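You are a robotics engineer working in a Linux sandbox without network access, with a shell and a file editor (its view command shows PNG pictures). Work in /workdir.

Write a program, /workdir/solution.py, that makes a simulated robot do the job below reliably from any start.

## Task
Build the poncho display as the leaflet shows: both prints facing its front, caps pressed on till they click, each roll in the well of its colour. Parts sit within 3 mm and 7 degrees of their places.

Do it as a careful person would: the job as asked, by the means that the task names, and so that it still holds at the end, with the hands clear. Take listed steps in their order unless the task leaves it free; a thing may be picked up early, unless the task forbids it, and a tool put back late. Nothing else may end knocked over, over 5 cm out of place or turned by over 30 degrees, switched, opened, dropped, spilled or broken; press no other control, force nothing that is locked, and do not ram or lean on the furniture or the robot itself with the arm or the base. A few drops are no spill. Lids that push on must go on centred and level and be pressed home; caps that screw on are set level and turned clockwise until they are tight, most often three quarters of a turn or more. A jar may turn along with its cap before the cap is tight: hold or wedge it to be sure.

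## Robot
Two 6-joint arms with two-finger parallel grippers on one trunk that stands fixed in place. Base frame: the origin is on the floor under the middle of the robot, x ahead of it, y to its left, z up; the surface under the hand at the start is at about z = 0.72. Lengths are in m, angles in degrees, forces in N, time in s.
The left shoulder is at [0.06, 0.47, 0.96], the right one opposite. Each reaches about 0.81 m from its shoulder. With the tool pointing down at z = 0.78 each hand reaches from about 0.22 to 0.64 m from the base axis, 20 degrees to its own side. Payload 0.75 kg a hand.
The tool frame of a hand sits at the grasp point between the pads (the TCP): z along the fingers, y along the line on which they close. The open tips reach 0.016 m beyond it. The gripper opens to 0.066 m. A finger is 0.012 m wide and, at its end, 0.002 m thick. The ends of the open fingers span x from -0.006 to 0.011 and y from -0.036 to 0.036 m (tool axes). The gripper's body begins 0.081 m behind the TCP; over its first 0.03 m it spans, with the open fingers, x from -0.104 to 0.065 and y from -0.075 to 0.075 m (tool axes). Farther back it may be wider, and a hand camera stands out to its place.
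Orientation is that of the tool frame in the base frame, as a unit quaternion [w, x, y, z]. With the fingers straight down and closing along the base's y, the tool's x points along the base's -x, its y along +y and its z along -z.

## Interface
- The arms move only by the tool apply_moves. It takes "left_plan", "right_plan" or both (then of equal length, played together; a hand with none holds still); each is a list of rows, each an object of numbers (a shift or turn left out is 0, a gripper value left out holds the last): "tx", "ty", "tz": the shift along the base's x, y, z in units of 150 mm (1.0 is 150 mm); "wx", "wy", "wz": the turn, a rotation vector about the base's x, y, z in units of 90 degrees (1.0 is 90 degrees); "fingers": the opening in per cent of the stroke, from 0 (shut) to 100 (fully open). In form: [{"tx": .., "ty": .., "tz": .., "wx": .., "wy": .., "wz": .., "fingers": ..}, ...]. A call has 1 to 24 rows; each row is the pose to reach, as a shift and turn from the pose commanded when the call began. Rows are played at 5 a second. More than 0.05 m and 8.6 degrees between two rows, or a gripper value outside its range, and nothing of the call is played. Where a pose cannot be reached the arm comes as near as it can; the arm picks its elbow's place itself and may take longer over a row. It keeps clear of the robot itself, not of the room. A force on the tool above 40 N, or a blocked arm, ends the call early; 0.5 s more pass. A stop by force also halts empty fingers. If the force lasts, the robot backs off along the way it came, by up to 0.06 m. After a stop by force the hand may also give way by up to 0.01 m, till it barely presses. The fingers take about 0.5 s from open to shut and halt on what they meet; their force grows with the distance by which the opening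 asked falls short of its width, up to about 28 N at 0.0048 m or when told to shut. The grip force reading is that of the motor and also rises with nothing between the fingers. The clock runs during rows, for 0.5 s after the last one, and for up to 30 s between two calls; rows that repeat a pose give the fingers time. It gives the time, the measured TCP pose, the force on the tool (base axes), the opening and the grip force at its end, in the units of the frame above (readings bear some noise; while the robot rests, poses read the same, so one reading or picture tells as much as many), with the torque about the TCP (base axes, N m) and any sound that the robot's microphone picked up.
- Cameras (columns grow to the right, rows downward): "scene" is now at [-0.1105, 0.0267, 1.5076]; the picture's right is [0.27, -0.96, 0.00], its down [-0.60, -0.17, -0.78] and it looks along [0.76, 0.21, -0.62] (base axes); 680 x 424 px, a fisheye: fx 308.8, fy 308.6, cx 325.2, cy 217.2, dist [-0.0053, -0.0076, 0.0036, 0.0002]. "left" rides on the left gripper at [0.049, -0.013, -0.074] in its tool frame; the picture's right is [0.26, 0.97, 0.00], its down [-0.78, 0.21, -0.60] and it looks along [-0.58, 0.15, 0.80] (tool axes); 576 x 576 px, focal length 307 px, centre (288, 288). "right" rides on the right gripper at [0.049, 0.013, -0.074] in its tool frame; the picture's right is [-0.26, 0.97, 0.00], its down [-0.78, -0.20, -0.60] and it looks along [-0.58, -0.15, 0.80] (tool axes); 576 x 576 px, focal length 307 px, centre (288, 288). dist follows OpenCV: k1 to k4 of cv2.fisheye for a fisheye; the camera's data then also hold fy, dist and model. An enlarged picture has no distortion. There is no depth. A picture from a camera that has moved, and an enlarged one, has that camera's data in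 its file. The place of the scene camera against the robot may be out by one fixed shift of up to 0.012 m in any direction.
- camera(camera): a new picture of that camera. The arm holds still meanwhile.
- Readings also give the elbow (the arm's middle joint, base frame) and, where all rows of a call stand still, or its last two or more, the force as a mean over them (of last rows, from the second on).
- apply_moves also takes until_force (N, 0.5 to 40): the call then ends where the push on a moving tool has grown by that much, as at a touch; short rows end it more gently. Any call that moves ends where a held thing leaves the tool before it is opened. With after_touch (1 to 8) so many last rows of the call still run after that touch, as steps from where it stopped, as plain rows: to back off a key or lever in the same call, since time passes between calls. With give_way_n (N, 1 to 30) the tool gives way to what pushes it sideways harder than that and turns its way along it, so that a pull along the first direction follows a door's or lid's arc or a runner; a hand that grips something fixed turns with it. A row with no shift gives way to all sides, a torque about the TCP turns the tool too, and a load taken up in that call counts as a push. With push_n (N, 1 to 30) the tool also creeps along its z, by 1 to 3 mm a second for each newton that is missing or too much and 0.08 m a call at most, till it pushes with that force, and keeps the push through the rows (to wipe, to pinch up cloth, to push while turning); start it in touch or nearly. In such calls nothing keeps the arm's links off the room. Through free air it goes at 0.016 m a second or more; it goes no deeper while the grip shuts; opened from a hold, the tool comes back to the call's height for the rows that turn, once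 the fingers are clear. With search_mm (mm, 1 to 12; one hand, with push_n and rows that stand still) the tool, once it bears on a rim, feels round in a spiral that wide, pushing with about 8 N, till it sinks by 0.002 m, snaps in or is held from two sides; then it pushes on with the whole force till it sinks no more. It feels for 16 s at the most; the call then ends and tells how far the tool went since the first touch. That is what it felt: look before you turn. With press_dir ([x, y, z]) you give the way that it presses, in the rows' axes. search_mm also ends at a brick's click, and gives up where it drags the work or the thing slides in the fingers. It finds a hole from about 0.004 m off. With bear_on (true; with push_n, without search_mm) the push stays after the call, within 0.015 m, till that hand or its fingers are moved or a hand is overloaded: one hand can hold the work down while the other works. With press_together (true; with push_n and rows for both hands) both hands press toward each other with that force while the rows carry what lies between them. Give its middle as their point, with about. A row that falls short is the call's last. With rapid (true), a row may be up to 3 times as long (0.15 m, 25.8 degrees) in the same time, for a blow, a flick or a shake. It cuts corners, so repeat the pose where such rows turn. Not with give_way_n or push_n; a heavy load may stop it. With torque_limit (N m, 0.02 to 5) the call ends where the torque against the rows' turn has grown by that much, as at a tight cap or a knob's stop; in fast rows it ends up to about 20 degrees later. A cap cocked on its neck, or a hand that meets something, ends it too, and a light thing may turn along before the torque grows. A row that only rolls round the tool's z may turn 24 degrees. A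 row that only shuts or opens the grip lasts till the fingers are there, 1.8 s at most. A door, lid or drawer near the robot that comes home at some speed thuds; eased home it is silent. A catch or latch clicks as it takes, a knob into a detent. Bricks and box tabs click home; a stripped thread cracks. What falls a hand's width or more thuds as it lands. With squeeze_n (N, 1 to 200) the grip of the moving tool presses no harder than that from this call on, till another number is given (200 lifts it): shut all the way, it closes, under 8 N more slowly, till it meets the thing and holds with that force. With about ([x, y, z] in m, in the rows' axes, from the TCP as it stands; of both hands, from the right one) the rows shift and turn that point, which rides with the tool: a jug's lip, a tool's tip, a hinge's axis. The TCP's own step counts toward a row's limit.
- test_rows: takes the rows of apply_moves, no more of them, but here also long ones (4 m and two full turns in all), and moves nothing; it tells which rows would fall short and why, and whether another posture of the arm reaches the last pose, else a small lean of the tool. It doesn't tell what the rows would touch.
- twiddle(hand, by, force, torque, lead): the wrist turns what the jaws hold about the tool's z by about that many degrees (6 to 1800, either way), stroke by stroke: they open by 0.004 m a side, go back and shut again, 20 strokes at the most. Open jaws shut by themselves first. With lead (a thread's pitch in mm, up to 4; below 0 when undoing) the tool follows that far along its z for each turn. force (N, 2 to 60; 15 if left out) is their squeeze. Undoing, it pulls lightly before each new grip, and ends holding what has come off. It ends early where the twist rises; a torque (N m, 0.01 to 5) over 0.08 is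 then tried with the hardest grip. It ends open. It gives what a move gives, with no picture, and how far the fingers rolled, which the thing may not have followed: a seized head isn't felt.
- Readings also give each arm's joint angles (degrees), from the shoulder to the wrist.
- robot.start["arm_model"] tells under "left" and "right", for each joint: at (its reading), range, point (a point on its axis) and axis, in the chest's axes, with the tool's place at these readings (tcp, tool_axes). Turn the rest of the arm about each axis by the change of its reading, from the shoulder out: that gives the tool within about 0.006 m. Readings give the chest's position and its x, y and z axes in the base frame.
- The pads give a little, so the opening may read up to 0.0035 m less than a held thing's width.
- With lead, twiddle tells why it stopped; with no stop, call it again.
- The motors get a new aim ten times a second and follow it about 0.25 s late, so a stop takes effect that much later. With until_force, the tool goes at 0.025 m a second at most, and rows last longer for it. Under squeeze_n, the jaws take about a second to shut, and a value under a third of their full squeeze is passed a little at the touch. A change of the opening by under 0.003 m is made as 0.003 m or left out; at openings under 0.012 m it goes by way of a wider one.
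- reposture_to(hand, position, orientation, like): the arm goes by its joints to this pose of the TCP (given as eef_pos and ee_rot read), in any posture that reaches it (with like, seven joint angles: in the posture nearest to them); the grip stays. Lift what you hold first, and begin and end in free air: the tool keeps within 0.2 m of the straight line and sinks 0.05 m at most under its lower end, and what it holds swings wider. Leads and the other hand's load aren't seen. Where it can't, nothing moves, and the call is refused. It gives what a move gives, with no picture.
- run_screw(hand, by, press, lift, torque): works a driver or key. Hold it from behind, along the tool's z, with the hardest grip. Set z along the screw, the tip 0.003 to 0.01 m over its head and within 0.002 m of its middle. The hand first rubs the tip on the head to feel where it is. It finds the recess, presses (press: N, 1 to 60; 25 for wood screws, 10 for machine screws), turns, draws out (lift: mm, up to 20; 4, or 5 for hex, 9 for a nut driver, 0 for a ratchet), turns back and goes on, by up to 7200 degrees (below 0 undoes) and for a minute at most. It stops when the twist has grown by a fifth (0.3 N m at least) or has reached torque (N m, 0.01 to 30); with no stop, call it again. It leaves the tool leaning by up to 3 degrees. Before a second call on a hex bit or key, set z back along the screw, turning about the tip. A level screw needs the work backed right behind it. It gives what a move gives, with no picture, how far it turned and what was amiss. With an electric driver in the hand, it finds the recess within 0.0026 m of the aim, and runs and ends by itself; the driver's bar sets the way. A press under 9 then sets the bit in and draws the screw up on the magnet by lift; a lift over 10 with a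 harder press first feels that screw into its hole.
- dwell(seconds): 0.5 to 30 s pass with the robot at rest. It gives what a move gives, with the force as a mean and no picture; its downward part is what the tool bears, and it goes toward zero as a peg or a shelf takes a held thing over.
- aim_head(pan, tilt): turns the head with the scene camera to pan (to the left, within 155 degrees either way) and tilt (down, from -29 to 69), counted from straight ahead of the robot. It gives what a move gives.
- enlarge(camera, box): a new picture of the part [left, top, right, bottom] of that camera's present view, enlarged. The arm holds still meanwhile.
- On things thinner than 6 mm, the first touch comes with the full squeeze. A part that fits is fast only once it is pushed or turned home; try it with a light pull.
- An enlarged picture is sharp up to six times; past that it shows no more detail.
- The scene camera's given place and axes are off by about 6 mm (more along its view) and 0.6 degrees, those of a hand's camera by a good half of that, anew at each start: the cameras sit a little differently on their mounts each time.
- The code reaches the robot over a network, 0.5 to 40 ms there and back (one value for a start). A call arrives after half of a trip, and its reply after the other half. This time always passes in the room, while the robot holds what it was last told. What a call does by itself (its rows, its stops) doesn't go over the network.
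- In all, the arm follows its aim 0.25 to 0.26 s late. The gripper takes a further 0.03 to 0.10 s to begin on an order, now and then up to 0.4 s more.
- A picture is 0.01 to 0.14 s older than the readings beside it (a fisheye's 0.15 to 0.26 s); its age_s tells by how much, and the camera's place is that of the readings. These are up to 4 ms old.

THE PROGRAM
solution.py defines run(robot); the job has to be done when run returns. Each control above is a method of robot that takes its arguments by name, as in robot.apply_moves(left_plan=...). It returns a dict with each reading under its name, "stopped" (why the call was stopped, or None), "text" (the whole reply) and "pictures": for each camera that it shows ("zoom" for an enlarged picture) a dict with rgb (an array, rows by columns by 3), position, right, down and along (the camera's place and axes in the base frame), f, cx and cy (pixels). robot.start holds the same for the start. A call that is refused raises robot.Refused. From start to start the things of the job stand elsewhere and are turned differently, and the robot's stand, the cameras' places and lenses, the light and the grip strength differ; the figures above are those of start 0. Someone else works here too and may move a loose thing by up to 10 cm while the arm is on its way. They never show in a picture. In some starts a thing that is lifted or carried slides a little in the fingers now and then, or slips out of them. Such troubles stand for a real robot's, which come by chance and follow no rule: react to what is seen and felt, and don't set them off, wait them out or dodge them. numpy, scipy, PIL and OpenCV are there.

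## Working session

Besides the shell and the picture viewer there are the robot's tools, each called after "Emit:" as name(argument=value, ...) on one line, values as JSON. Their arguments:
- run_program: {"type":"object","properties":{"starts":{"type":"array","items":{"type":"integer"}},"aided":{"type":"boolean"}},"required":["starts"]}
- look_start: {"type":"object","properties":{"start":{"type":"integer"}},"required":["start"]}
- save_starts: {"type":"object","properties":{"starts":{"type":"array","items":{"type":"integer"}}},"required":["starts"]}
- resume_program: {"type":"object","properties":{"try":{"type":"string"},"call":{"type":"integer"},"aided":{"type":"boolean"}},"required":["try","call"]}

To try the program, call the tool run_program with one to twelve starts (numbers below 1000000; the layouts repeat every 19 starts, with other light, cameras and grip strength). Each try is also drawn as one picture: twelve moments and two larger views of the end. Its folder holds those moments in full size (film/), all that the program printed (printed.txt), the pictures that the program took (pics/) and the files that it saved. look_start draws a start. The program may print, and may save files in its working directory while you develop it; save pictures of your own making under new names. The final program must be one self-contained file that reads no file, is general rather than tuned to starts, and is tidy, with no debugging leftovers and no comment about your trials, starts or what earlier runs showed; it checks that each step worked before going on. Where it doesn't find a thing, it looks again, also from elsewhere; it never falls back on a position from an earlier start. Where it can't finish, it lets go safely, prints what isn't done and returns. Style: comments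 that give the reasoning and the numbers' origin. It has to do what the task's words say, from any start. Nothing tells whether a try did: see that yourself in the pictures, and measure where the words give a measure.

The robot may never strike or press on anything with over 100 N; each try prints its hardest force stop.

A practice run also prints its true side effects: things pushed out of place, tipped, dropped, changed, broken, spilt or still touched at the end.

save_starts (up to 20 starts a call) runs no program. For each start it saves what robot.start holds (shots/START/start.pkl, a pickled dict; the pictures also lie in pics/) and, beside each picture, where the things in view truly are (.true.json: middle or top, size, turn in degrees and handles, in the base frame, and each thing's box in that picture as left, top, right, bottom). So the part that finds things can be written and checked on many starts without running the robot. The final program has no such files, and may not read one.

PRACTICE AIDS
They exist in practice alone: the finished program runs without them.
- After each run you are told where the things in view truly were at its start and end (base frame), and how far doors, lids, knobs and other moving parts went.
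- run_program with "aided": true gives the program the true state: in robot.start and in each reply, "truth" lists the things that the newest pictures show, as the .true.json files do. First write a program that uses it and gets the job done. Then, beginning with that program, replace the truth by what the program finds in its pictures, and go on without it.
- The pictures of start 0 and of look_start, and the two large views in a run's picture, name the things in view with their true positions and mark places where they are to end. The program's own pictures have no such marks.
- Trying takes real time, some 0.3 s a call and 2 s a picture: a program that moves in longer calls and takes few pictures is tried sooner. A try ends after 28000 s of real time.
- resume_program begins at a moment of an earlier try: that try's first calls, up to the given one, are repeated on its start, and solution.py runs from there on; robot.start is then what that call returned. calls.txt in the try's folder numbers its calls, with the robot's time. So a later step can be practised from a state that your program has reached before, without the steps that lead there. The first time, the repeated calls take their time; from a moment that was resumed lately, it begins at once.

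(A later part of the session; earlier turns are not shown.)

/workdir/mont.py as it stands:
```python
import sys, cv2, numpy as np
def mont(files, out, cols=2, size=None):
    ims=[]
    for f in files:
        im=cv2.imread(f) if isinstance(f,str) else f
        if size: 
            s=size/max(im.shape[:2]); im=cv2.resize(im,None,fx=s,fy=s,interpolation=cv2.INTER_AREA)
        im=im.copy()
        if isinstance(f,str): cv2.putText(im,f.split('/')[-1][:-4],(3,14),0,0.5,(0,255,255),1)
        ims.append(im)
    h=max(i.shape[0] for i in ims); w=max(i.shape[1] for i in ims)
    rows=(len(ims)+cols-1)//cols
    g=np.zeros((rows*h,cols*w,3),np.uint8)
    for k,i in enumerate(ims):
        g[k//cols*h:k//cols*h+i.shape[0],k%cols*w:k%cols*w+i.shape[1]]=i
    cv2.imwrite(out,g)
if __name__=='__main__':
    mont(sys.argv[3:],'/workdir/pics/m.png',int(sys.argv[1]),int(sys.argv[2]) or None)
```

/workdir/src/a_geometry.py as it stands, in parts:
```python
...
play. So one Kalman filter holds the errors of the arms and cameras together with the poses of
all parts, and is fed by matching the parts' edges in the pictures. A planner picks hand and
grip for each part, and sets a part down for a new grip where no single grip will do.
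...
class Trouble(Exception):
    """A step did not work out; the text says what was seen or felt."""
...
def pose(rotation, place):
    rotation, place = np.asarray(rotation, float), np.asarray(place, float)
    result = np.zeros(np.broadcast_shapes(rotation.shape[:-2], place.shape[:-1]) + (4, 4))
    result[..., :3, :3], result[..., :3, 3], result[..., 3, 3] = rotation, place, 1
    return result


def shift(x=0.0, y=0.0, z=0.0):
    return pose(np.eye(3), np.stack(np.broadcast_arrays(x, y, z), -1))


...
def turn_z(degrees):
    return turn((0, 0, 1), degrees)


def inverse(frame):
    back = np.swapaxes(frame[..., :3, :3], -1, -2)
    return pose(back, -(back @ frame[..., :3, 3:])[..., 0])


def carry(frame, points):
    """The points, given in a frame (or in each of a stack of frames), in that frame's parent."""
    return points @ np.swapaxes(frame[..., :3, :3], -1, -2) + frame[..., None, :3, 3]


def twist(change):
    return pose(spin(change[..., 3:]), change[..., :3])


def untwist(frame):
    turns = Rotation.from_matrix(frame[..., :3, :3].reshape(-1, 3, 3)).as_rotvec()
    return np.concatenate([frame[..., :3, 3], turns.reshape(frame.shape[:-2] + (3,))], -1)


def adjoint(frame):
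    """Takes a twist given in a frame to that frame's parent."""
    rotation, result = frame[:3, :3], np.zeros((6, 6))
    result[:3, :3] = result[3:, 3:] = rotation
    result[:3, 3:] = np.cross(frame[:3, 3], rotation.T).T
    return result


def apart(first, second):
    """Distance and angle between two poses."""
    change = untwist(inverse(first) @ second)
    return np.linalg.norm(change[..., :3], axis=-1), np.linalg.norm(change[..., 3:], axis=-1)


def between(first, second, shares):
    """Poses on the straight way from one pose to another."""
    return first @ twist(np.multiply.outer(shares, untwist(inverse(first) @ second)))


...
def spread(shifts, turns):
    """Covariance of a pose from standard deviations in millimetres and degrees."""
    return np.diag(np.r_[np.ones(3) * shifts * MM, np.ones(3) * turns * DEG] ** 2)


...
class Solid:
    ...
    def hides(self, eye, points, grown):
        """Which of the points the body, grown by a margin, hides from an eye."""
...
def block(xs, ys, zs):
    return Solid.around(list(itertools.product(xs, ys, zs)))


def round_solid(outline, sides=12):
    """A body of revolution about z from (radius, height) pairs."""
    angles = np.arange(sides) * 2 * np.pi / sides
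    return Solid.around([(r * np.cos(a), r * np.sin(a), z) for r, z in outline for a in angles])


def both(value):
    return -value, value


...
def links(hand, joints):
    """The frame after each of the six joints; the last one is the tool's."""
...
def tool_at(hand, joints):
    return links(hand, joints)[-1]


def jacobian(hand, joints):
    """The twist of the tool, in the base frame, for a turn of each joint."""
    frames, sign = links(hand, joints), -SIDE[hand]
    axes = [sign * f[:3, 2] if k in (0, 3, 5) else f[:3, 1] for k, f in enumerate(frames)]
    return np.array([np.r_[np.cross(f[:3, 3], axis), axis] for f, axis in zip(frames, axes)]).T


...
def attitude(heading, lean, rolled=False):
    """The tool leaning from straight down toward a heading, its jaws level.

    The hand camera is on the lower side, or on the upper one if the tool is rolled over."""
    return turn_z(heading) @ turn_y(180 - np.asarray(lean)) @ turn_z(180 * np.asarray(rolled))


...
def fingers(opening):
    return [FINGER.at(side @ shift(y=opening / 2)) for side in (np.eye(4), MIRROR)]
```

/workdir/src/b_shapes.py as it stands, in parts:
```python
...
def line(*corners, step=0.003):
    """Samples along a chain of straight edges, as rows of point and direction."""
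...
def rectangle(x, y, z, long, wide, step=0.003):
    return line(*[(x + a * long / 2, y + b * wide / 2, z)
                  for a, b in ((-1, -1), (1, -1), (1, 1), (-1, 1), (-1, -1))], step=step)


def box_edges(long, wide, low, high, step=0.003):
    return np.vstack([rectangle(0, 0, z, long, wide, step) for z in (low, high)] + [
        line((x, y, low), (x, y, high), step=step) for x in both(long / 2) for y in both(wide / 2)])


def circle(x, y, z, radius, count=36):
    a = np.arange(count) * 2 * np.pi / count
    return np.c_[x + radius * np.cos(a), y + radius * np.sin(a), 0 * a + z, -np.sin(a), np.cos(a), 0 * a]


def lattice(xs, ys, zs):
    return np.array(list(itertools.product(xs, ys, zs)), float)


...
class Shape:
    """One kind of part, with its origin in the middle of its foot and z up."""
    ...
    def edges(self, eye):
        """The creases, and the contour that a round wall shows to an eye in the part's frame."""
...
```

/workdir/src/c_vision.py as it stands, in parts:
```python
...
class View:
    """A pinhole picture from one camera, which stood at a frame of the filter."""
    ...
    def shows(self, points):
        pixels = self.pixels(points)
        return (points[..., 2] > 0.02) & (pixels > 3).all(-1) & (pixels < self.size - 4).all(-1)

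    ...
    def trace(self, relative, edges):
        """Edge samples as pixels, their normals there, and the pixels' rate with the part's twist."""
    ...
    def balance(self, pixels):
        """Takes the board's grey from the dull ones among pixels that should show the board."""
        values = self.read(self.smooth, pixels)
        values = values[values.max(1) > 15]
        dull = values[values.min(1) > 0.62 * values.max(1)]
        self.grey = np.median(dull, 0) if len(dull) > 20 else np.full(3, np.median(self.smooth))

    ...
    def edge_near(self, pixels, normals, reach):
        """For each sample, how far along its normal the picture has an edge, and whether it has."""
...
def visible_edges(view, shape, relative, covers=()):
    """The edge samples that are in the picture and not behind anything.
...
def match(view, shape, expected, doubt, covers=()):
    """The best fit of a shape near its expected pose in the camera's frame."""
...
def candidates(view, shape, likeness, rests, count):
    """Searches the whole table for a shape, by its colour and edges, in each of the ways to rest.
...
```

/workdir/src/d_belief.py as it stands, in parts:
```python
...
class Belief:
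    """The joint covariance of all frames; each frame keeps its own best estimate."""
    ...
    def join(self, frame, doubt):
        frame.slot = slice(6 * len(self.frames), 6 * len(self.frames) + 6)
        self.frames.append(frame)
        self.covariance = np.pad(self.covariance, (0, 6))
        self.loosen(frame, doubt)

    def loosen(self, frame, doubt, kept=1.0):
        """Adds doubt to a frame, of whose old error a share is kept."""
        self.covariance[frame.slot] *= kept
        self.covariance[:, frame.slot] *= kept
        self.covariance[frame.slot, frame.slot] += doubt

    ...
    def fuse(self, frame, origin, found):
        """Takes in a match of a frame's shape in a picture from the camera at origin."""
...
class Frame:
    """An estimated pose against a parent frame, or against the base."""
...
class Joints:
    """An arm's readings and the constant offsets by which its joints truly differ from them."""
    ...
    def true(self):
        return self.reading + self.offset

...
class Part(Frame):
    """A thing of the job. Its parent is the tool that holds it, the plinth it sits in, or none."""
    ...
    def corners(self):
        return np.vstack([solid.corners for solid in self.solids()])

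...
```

```bash
cd /workdir/src && cat > e_arm.py <<'E'


# ---------------------------------------------------------------------------- moving an arm

# What the joint offsets do not explain of a tool's pose; it changes with the posture.
WANDER = spread(0.5, 0.1)
# How far a command has to lead a joint that turns backward or forward, in degrees: its
# friction either way, and for shoulder and elbow the arm's weight. Each arm refines its own.
LEADS = np.array([[-0.10, -1.70, -0.95, -0.18, -0.25, -0.12], [0.12, -0.35, -0.10, 0.15, 0.20, 0.20]])
PARKED = np.radians([18, -50, 128, 0, 102, 0])


def camera_pose(picture):
    u, _, v = np.linalg.svd(np.column_stack([picture['right'], picture['down'], picture['along']]))
    return pose(u @ v, picture['position'])


def duration(hand, path):
    """Rows that each leg of a joint path takes at full speed, well within a row's limits."""
    tools = tool_at(hand, path)
    distance, angle = apart(tools[:-1], tools[1:])
    return np.max([distance / 0.04, angle / (7 * DEG), np.abs(np.diff(path, axis=0)).max(1) / (9 * DEG)], 0)


def resampled(hand, path, steps):
    """A joint path cut up anew; steps(total) gives the cuts, counted in rows at full speed."""
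    fine = np.vstack([np.linspace(a, b, 12, endpoint=False) for a, b in itertools.pairwise(path)] + [path[-1]])
    clock = np.r_[0, np.cumsum(duration(hand, fine) + 1e-9)]
    cuts = steps(clock[-1])
    return np.column_stack([np.interp(cuts, clock, joint) for joint in fine.T])


def eased(total, speed):
    """Cuts that start gently and end slowly, so that the joints stop where their leads say."""
    cuts, step = [0.0], 0.15
    while cuts[-1] < total:
        step = min(speed, 2 * step, 0.45 * (total - cuts[-1]) + 0.02)
        cuts.append(min(total, cuts[-1] + step))
    return np.array(cuts[1:])


class Arm:
    def __init__(self, robot, belief, hand):
        self.robot, self.belief, self.hand = robot, belief, hand
        self.joints = Joints(belief, hand)
        self.tool = Frame(belief, np.eye(4), WANDER, self.joints)
        self.leads = np.radians(LEADS)
        self.command, self.width, self.heard = None, STROKE, ''
        self.note(robot.start)
        # The task puts a hand camera's error at a good half of 6 mm and 0.6 degrees.
        mount = inverse(self.joints.world()) @ camera_pose(robot.start['pictures'][hand])
        self.eye = Frame(belief, mount, spread(3, 0.35), self.tool)

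    def note(self, reply):
        """Takes the readings; the tool's pose has finer digits than the joints and sharpens them."""
        joints = np.radians(np.delete(reply[self.hand + '_joint angles'], 2))
        w, x, y, z = reply[self.hand + '_ee_rot']
        read = pose(Rotation.from_quat([x, y, z, w]).as_matrix(), reply[self.hand + '_eef_pos'])
        tool = tool_at(self.hand, joints)
        scale = 1 / np.r_[[0.08 * MM] * 3, [0.04 * DEG] * 3]
        rates = scale[:, None] * (adjoint(inverse(tool)) @ jacobian(self.hand, joints))
        joints += np.linalg.solve(rates.T @ rates + np.eye(6) / (0.03 * DEG) ** 2,
                                  rates.T @ (scale * untwist(inverse(tool) @ read)))
        kept = np.exp(-np.abs(joints - self.joints.reading).max() / (25 * DEG))
        self.tool.local = twist(kept * untwist(self.tool.local))
        self.belief.loosen(self.tool, (1 - kept ** 2) * WANDER, kept)
        self.joints.reading, self.width = joints, reply[self.hand + '_grip_width']
        self.heard += reply['text'].lower()

    def solids(self):
        frames = links(self.hand, self.joints.true())
        return ([solid.at(self.tool.world()) for solid in fingers(self.width) + HOUSING]
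                + [UPPER_SOLID.at(frames[1]), FORE_SOLID.at(frames[3])])

    def joints_for(self, tools):
        return joints_for(self.hand, tools @ inverse(self.tool.local))[0]

    def reset(self, joints):
        """Goes to a posture by the robot's own means, which makes the commanded pose known."""
        self.command = tool_at(self.hand, joints)
        x, y, z, w = Rotation.from_matrix(self.command[:3, :3]).as_quat()
        self.note(self.robot.reposture_to(
            hand=self.hand, position=self.command[:3, 3].tolist(), orientation=[w, x, y, z],
            like=np.insert(np.degrees(joints), 2, 0).tolist()))

    def play(self, commands, opening=None, **options):
        """Sends commanded tool poses as rows; gives the reason if the robot stopped short."""
        poses = [self.command]
        for command in commands:
            distance, angle = apart(poses[-1], command)
            count = int(max(distance / 0.049, angle / (8.4 * DEG))) + 1
            poses += list(between(poses[-1], command, np.arange(1, count + 1) / count))
        for chunk in np.array_split(np.array(poses[1:]), (len(poses) + 22) // 24):
            shifts = (chunk[:, :3, 3] - self.command[:3, 3]) / 0.15
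            turns = untwist(chunk @ inverse(self.command))[:, 3:] / (90 * DEG)
            rows = [dict(zip(('tx', 'ty', 'tz', 'wx', 'wy', 'wz'), row)) for row in np.c_[shifts, turns].tolist()]
            if opening is not None:
                rows[0]['fingers'] = float(np.clip(100 * opening / STROKE, 0, 100))
            reply = self.robot.apply_moves(**{self.hand + '_plan': rows}, **options)
            self.note(reply)
            self.command = chunk[-1]
            if reply['stopped']:
                self.command = tool_at(self.hand, self.joints.reading)
                return reply['stopped']
        return None

    def grip(self, opening, rows=3):
        self.play([self.command] * rows, opening)

    def follow(self, path, speed=1.0, opening=None, free=True, **options):
        """Runs through true joint positions, each command leading its joint as its friction asks."""
        start = self.joints.true()
        rows = resampled(self.hand, np.vstack([start, path]), lambda total: eased(total, speed))
        commands, sense, anchor = [], np.zeros(6), start
        for row in rows:
            moved = np.abs(row - anchor) > 0.04 * DEG
            sense, anchor = np.where(moved, np.sign(row - anchor), sense), np.where(moved, row, anchor)
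            commands.append(row - self.joints.offset + self.leads.mean(0) + sense * np.diff(self.leads, axis=0)[0] / 2)
        stopped = self.play(tool_at(self.hand, np.array(commands + commands[-1:])), opening, **options)
        if free and not stopped:
            miss = np.clip(rows[-1] - self.joints.true(), -0.4 * DEG, 0.4 * DEG)
            steady = sense * (rows[-1] - rows[max(len(rows) - 7, 0)]) > 0.4 * DEG
            self.leads += 0.5 * miss * steady * np.array([sense < 0, sense > 0])
        return stopped

    def glide(self, tools, speed=0.5, **options):
        """Moves the tool along straight lines through some poses."""
        poses = [self.tool.world()]
        for tool in tools:
            distance, angle = apart(poses[-1], tool)
            count = int(max(distance / 0.015, angle / (5 * DEG))) + 1
            poses += list(between(poses[-1], tool, np.arange(1, count + 1) / count))
        path = self.joints_for(np.array(poses))
        if (np.abs(np.diff(path, axis=0)) > 35 * DEG).any() or (path < LOWEST).any() or (path > HIGHEST).any():
            raise Trouble(f'the {self.hand} wrist cannot follow a straight move')
        return self.follow(path[1:], speed, **options)
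E
cat > f_scene.py <<'E'


# --------------------------------------------------------------------------------- looking

# A part that rests on the board: anywhere on it, but at its height and level.
RESTING = np.diag(np.r_[0.05, 0.05, 0.3 * MM, 0.3 * DEG, 0.3 * DEG, 20 * DEG] ** 2)
# How far from the truth the coarse search of the table leaves a part.
ROUGHLY = np.diag(np.r_[5 * MM, 5 * MM, 0.5 * MM, 0.5 * DEG, 0.5 * DEG, 4 * DEG] ** 2)
SURE = 0.5      # share of a part's edges that a picture must show for the part to be there
TABLE = lattice((0.24, 0.70), both(0.52), (TABLE_TOP, 0.82))


def in_axes_of(frame, doubt):
    """A covariance given in the base's axes, in a frame's own."""
    turned = adjoint(pose(frame[:3, :3].T, np.zeros(3)))
    return turned @ doubt @ turned.T


class Scene:
    """The robot and the parts as far as they are known, and the ways to look at them."""

    def __init__(self, robot):
        self.robot, self.belief = robot, Belief()
        self.arms = [Arm(robot, self.belief, hand) for hand in SIDE]
        self.board, self.plinth, self.sign, self.strip = (Part(self.belief, *spec) for spec in (
            ('board', BOARD, 'grey'), ('plinth', PLINTH, 'teal'), ('sign', SIGN, 'cream'), ('strip', STRIP, 'ochre')))
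        self.posts = [Part(self.belief, 'post', POST, 'wood') for _ in range(2)]
        self.caps = [Part(self.belief, 'cap', CAP, 'ochre') for _ in range(2)]
        self.rolls = [Part(self.belief, colour + ' roll', ROLL, colour) for colour in ROLL_COLOURS]
        self.parts = [self.plinth, self.sign, *self.rolls, self.strip, *self.posts, *self.caps]
        self.stands, self.lens, self.eye = [], None, None

    def aim_head(self):
        """The head stays where this puts it, so that its camera's error is one fixed pose."""
        self.robot.aim_head(pan=0, tilt=50)
        self.lens = self.robot.camera(camera='scene')['pictures']['scene']
        # 6 mm and 0.6 degrees at each start, and a fixed shift of up to 12 mm.
        self.eye = Frame(self.belief, camera_pose(self.lens), spread(8, 0.6))

    def view(self, points, arm=None):
        """A picture from the head, or from a hand, enlarged to take in these points."""
        eye = arm.eye if arm else self.eye
        seen = carry(inverse(eye.world()), points)
        if arm:
            lens = self.robot.start['pictures'][arm.hand]
            pixels = seen[:, :2] / np.maximum(seen[:, 2:], 0.005)
        else:
            lens, radius = self.lens, np.hypot(seen[:, 0], seen[:, 1])
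            angle = np.arctan2(radius, seen[:, 2])
            pixels = seen[:, :2] * (angle * np.polyval(np.r_[lens['dist'][::-1], 1], angle ** 2) / radius)[:, None]
        size = np.array(lens['rgb'].shape[1::-1])
        pixels = np.clip(pixels * lens['f'] + (lens['cx'], lens['cy']), 0, size)
        # Enlarging shows more only up to six times.
        side = np.clip(np.ptp(pixels, axis=0).max() * 1.1 + 8, size[0] / (3.5 if arm else 6), size[1])
        corner = np.clip((pixels.min(0) + pixels.max(0) - side) / 2, 0, size - side).astype(int)
        reply = self.robot.enlarge(camera=arm.hand if arm else 'scene',
                                   box=[*corner.tolist(), *(corner + int(side)).tolist()])
        return View(reply['pictures']['zoom'], eye)

    def fixtures(self):
        return [solid.at(self.board.world()) for solid in self.stands]

    def covers(self, view, part):
        """All that may hide a part in a view, in the camera's frame, each with a safe margin."""
        covers = [(solid, 0.5 * MM) for other in self.parts if other.known and other is not part
                  for solid in other.solids()]
        covers += [(solid, 1 * MM) for solid in self.fixtures()] + [(TRUNK[0], 5 * MM)]
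        for arm in self.arms:
            covers += [(solid, 2.5 * MM) for solid in arm.solids()[:2 if view.eye is arm.eye else None]]
        camera = inverse(view.eye.world())
        return [(solid.at(camera), margin) for solid, margin in covers]

    def fit(self, view, part, doubt=None):
        if doubt is None:
            doubt = self.belief.doubt(part, view.eye) + spread(0.2, 0.1)
        return match(view, part.shape, inverse(view.eye.world()) @ part.world(), doubt, self.covers(view, part))

    def observe(self, view, part, doubt=None):
        """Fits a part in a view and learns from it. None means that the view cannot tell."""
        found = self.fit(view, part, doubt)
        if found.count < 0.15 * len(part.shape.creases) + 12:
            return None
        if found.share >= SURE:
            self.belief.fuse(part, view.eye, found)
        return found.share >= SURE

    def balanced(self, view):
        """The view with its colours set against the board, or against where a board can be."""
        frame = self.board.world() if self.board.known else shift(0.44, 0, BOARD_TOP) @ turn_z(90)
        points = carry(frame, lattice(np.linspace(-0.38, 0.38, 77), np.linspace(-0.14, 0.14, 29), [0]))
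        view.balance(view.pixels(carry(inverse(view.eye.world()), points)))
        return view

    def free_of_others(self, view, part):
        """The pixels that no other known part accounts for."""
        mask, camera = np.ones(view.rgb.shape[:2], np.uint8), inverse(view.eye.world())
        for other in self.parts:
            if other.known and other is not part and other is not self.plinth:
                points = carry(camera, other.corners())
                if (points[:, 2] > 0.02).all():
                    cv2.fillConvexPoly(mask, cv2.convexHull(view.pixels(points).round().astype(np.int32)), 0)
        return mask

    def colour_share(self, view, part):
        points = carry(inverse(view.eye.world()) @ part.world(), part.shape.coloured)
        shown = view.shows(points)
        for solid, margin in self.covers(view, part):
            shown &= ~solid.hides(np.zeros(3), points, margin)
        return view.read(view.likeness(part.colour), view.pixels(points[shown])).mean() if shown.any() else 0.0

    def shows_print(self, view, part):
        """Whether the face of a plate that a view shows is printed; its back is plain."""
        long, high = np.ptp(part.shape.solids[0].corners, axis=0)[[0, 2]]
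        relative = inverse(view.eye.world()) @ part.world()
        face = np.sign(inverse(relative)[1, 3])
        points = carry(relative, lattice(np.linspace(-0.42, 0.42, 80) * long, [0.0025 * face],
                                         np.linspace(0.48, 0.85, 16) * high))
        shown = view.shows(points)
        for solid, margin in self.covers(view, part):
            shown &= ~solid.hides(np.zeros(3), points, margin)
        values = view.read(view.smooth, view.pixels(points[shown]))
        if len(values) < 200:
            return None, face
        # Letters are dark on a lighter ground; the strip's ground is ochre, its back pale.
        dark, light = np.percentile(values.sum(1), (5, 70))
        return dark < 0.7 * light or np.median((values / view.grey).min(1) / (values / view.grey).max(1)) < 0.5, face

    def find(self, part, wide, rests, arm=None):
        """Searches a wide view for a part, and checks each candidate in a close one."""
        likeness = wide.likeness(part.colour) * (1 if part is self.board else self.free_of_others(wide, part))
        for frame in candidates(wide, part.shape, likeness, rests, 3):
            part.put(self.belief, frame, in_axes_of(frame, RESTING))
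            view = wide if part is self.board else self.view(carry(frame, 1.25 * part.shape.creases[:, :3]), arm)
            view.grey, tried = wide.grey, []
            # The coarse search cannot tell which way the groove or the slot faces.
            for angle in {POST: (0, 90, 180, 270), PLINTH: (0, 180)}.get(part.shape, (0,)):
                part.local = frame @ turn_z(angle)
                tried.append((self.fit(view, part, in_axes_of(part.local, ROUGHLY)), part.local))
            found, part.local = max(tried, key=lambda entry: entry[0].share * np.sqrt(entry[0].count))
            if found.share >= SURE:
                part.local = view.eye.world() @ found.relative
                if self.colour_share(view, part) > 0.4:
                    self.belief.fuse(part, view.eye, found)
                    if part.shape in (SIGN, STRIP):
                        printed, face = self.shows_print(view, part)
                        if printed == (face > 0):
                            part.put(self.belief, part.world() @ turn_z(180), RESTING)
                            self.observe(view, part, spread(0.5, 0.3))
                    return True
        part.known = False
        return False


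def ways_to_stand(shape):
    """The poses over the base's origin in which a shape stands upright, finely enough to find it."""
    angles = {BOARD: np.arange(70, 111, 2), PLINTH: np.arange(0, 180, 5), SIGN: np.arange(0, 180, 3),
              STRIP: np.arange(0, 180, 4), POST: np.arange(0, 360, 30)}.get(shape, np.zeros(1))
    return shift(z=BOARD_TOP + PLINTH_HIGH * (shape is PLINTH)) @ turn_z(angles)
E
cd /workdir; cat > devlib.py <<'E'
import pickle, json, glob, os, sys, time
import numpy as np, cv2
np.set_printoptions(precision=4, suppress=True, linewidth=170)
def source(upto='z'):
    return ''.join(open(f).read() for f in sorted(glob.glob('/workdir/src/*.py')) if os.path.basename(f)[0] <= upto)
def load(upto='z'):
    import types
    m = types.ModuleType('sol'); sys.modules['sol'] = m
    s = source(upto); open('/tmp/sol_cat.py', 'w').write(s)
    exec(compile(s, '/tmp/sol_cat.py', 'exec'), m.__dict__); return m
E
cat > t1.py <<'E'
from devlib import *
S=load('f'); globals().update({k:v for k,v in S.__dict__.items() if not k.startswith('__')})
print(tool_at('right',PARKED).round(3), np.degrees(joints_for('right',shift(.25,-.4,1.08)@attitude(20,0))[0]))
L=[e for e in pickle.load(open('runs/004_start5/log.pkl','rb'))]
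class Eye:
    def __init__(s,T): s.T=T
    def world(s): return s.T
def drawE(im,view,rel,E,col=(255,255,0),k=1):
    p,n,_=view.trace(rel,E)
    for (x,y) in p: cv2.circle(im,(int(((x+.5)*k-.5)*16),int(((y+.5)*k-.5)*16)),14,col,-1,cv2.LINE_AA,4)
E
cat >> t1.py <<'E'
tr=json.load(open('shots/5/pics/000_scene.true.json'))['things']
out=[]
for i,name,shape,j in [(2,'post',POST,1),(12,'post',POST,1),(14,'post',POST,1),(16,'cap',CAP,1),(2,'cap',CAP,0),(2,'sign',SIGN,0),(1,'strip',STRIP,0),(1,'plinth',PLINTH,0)]:
    t=[x for x in tr if name in x['name']][j]; v=View(L[i]['pic'],Eye(camera_pose(L[i]['pic'])))
    T=shift(*t['centre'][:2],BOARD_TOP+.04*(shape is PLINTH))@turn_z(t['yaw']); rel=inverse(v.eye.T)@T
    A=adjoint(inverse(rel)); D=A@spread(6,.6 if L[i]['cam']=='scene' else 3)@A.T+spread(1,1)
    t0=time.time(); m=match(v,shape,rel,D); print(i,name,m.count,round(m.share,2),round(time.time()-t0,2),untwist(inverse(rel)@m.relative))
    E=visible_edges(v,shape,m.relative); p=v.trace(m.relative,E)[0]; im=cv2.resize(v.rgb,None,fx=2,fy=2,interpolation=cv2.INTER_CUBIC); drawE(im,v,m.relative,E,(0,255,255),2)
    c=(p.min(0)+p.max(0)); r=np.ptp(p,axis=0).max()*1.15+10; x0,y0=np.maximum(c-r,0).astype(int); out.append(np.ascontiguousarray(im[y0:y0+int(2*r),x0:x0+int(2*r),::-1]))
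from mont import mont
mont(out,'pics/m.png',4,480)
E
python3 t1.py
```

```text
[[-0.951 -0.309  0.     0.157]
 [-0.309  0.951  0.    -0.439]
 [-0.     0.    -1.     1.061]
 [ 0.     0.     0.     1.   ]] [ 20.2249 -29.5349 113.9171  -0.      95.6179   0.2249]
2 post 228 0.87 0.58 [-0.0017 -0.0055 -0.0002 -0.0064 -0.0102  0.0041]
12 post 229 0.73 2.3 [ 0.0098 -0.0114 -0.0031 -0.0435 -0.039   0.0105]
14 post 223 0.81 2.71 [ 0.0063 -0.0085 -0.0023 -0.0338 -0.0135  0.0028]
16 cap 73 0.89 0.28 [ 0.0029  0.0054  0.0039 -0.0014 -0.0143  0.0019]
2 cap 78 0.87 0.3 [ 0.0122  0.0071  0.0186 -0.0081  0.0058  0.0028]
2 sign 411 0.93 0.85 [-0.0014 -0.0065  0.004  -0.0022 -0.0007  0.0079]
1 strip 228 0.94 0.39 [-0.0083 -0.0012  0.0062  0.0056  0.0022  0.0076]
1 plinth 561 0.85 0.3 [-0.0086 -0.0022  0.0075 -0.0029  0.0029  0.008 ]
```

View /workdir/pics/m.png

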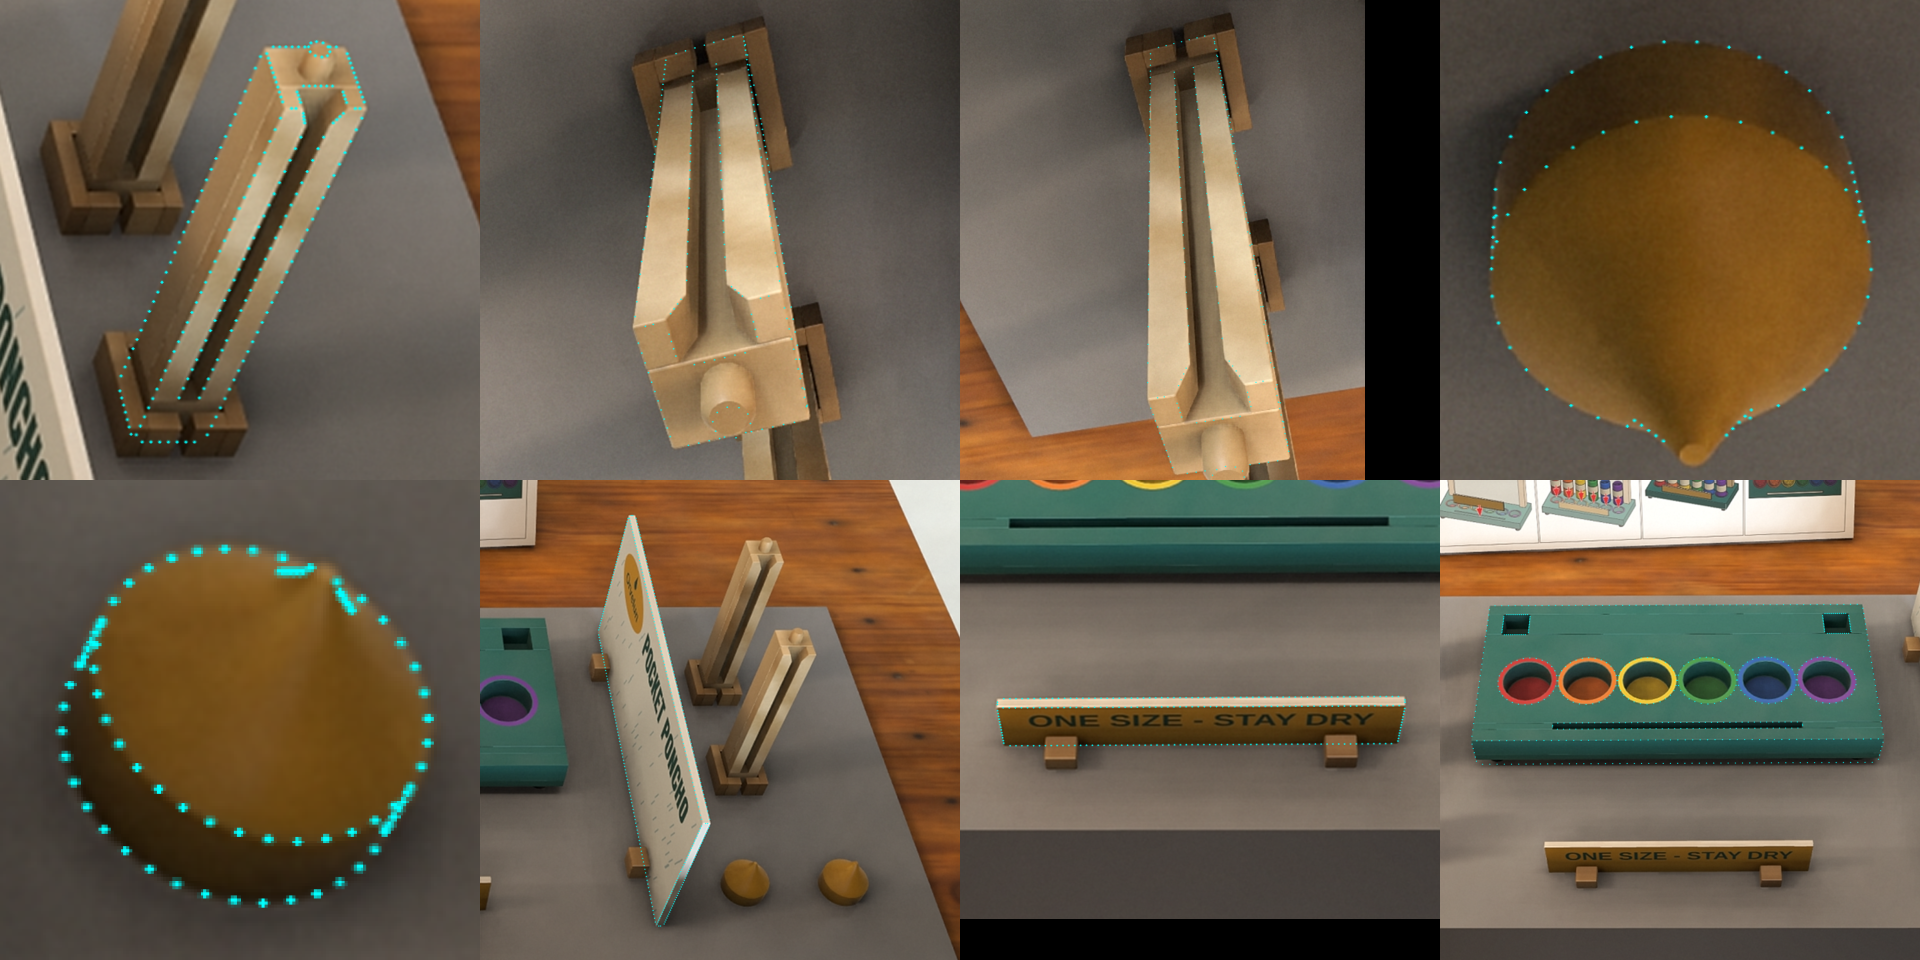

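```bash
cd /workdir; cat > t2.py <<'E'
exec(open('t1.py').read().split("tr=json")[0])
tr=json.load(open('shots/5/pics/000_scene.true.json'))['things']
def start(i,name,shape,j,L=L,tr=tr):
    t=[x for x in tr if name in x['name']][j]; v=View(L[i]['pic'],Eye(camera_pose(L[i]['pic'])))
    T=shift(*t['centre'][:2],BOARD_TOP+.04*(shape is PLINTH))@turn_z(t['yaw']); rel=inverse(v.eye.T)@T
    A=adjoint(inverse(rel)); D=A@spread(6,.6 if L[i]['cam']=='scene' else 3)@A.T+spread(1,1)
    return v,match(v,shape,rel,D).relative
def geofit(make,p0,views,reaches=(9,6,4,3,2,2),sig=2.):
    p=np.array(p0,float); n=len(p); rels=[r for v,r in views]
    for reach in reaches:
        N=n+6*len(views); H=np.eye(N)*1e2; H[:n,:n]=np.eye(n)/sig**2*3; g=np.zeros(N); sh=make(p); stats=[]
        for k,(v,_) in enumerate(views):
            rel=rels[k]; eye=inverse(rel)[:3,3]; E=sh.edges(eye); ok=v.shows(carry(rel,E[:,:3]))
            for s in sh.solids: ok&=~s.hides(eye,E[:,:3],-.0002)
            px,nr,rates=v.trace(rel,E[ok]); miss,f=v.edge_near(px,nr,reach); J=np.zeros((ok.sum(),N)); J[:,n+6*k:n+6*k+6]=(nr[:,None]@rates)[:,0]
            for a in range(n):
                q=p.copy(); q[a]+=1e-5; E2=make(q,True).edges(eye)
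                if len(E2)==len(E): J[:,a]=((v.trace(rel,E2[ok])[0]-px)*nr).sum(1)/1e-5
            w=f/(1+(miss/(reach/2.5))**2); H+=J.T@(J*w[:,None]); g+=J.T@(w*miss); stats.append((round(f.mean(),2),round(np.median(np.abs(miss[f])),2)))
        x=np.linalg.solve(H,g); p+=x[:n]; rels=[r@twist(x[n+6*k:n+6*k+6]) for k,r in enumerate(rels)]
    print(p.round(2),'sd',np.sqrt(np.diag(np.linalg.inv(H))[:n]).round(2),stats); return make(p),rels
def crops(shape,views,rels,focus=None,k=3):
    out=[]
    for (v,_),rel in zip(views,rels):
        E=visible_edges(v,shape,rel); im=cv2.resize(v.rgb,None,fx=k,fy=k,interpolation=cv2.INTER_CUBIC); drawE(im,v,rel,E,(0,255,255),k)
        p=v.trace(rel,E if focus is None else E[focus(E)])[0]; c=(p.min(0)+p.max(0))/2*k; r=np.ptp(p,axis=0).max()*.6*k+10; x0,y0=np.maximum(c-r,0).astype(int); out.append(np.ascontiguousarray(im[y0:y0+int(2*r),x0:x0+int(2*r),::-1]))
    return out
if __name__=='__main__':
    def post(p,fast=False):
        lip,flare,fh,back,px,ph,pr,pb,H=p*MM; half=.011
        rows=[circle(px,0,H+ph,pr,20),circle(px,0,H,pb,20),
            line(*[(x,y,H) for x,y in((half,flare),(half,half),(-half,half),(-half,-half),(half,-half),(half,-flare))],step=.0013),line((back,-half,H),(back,half,H),step=.0013)]
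        rows+=[line((x,y,.03),(x,y,H),step=.0051) for x in both(half) for y in both(half)]
        for s in(-1,1): rows+=[line((half,s*lip,.03),(half,s*lip,H-fh),step=.0051),line((half,s*lip,H-fh),(half,s*flare,H),(back,s*flare,H),step=.0013)]
        return Shape([] if fast else [block(both(half),both(half),(0,H)),round_solid([(pb,H),(pb,H+ph*.7),(pr,H+ph)]).at(shift(px))],np.vstack(rows),None)
    views=[start(i,'post',POST,j) for i,j in[(2,1),(2,0),(12,1),(14,1),(11,1),(13,1)]]
    sh,rels=geofit(post,[3.1,6.2,8,3,-4,8,2.8,4,160],views); out=crops(sh,views[:4],rels,lambda E:E[:,2]>.148,5)
    def cap(p,fast=False):
        h,r1,r2,r3,r4=p*MM; o=((.015,0),(.015,h),(r1,.017),(r2,.022),(r3,.027),(r4,.033))
        return Shape([] if fast else [round_solid(o[:2],24),round_solid([(.009,.012),(.001,.033)])],np.vstack([circle(0,0,0,.015),circle(0,0,h,.015)]),None,outline=o)
    views=[start(i,'cap',CAP,j) for i,j in[(2,0),(2,1),(16,1),(15,1)]]
    sh,rels=geofit(cap,[12,11,7,4,2],views); out+=crops(sh,views[1:3],rels[1:3],k=4)
    def plinth(p,fast=False):
        t,sw,sl,so,sy,sx,r=p*MM
        return Shape([] if fast else [block(both(.165),both(.072),(-t,0))],np.vstack([box_edges(.33,.144,-t,0,.0061),rectangle(0,-.058,0,sl,sw,.0051)]+[circle(x,y,0,r,28) for x,y,_ in WELLS]+[rectangle(x,sy,0,so,so,.0021) for x in both(sx)]),None)
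    views=[start(i,'plinth',PLINTH,0) for i in(1,4,6,8)]
    sh,rels=geofit(plinth,[31,6,202,23,50,140,24.6],views); out+=crops(sh,views[:2],rels,k=2)
    from mont import mont
    mont(out,'pics/m.png',4,450)
E
python3 t2.py
```

```text
[[-0.951 -0.309  0.     0.157]
 [-0.309  0.951  0.    -0.439]
 [-0.     0.    -1.     1.061]
 [ 0.     0.     0.     1.   ]] [ 20.2249 -29.5349 113.9171  -0.      95.6179   0.2249]
[  3.15   6.02   6.73   3.13  -2.48   8.73   2.86   3.76 160.  ] sd [0.02 0.03 0.22 0.05 0.11 0.13 0.04 0.08 1.15] [(np.float64(0.94), np.float64(0.09)), (np.float64(0.93), np.float64(0.09)), (np.float64(0.96), np.float64(0.28)), (np.float64(0.97), np.float64(0.24)), (np.float64(0.95), np.float64(0.32)), (np.float64(0.92), np.float64(0.2))]
[11.6  11.01  7.27  3.82  0.82] sd [0.17 0.18 0.23 0.22 0.23] [(np.float64(0.93), np.float64(0.1)), (np.float64(0.93), np.float64(0.14)), (np.float64(0.98), np.float64(0.29)), (np.float64(0.86), np.float64(0.12))]
[ 27.42   5.72 201.92  22.73  49.8  140.12  24.4 ] sd [0.15 0.1  0.34 0.08 0.09 0.07 0.03] [(np.float64(1.0), np.float64(0.18)), (np.float64(0.88), np.float64(0.22)), (np.float64(0.91), np.float64(0.17)), (np.float64(0.95), np.float64(0.14))]
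```

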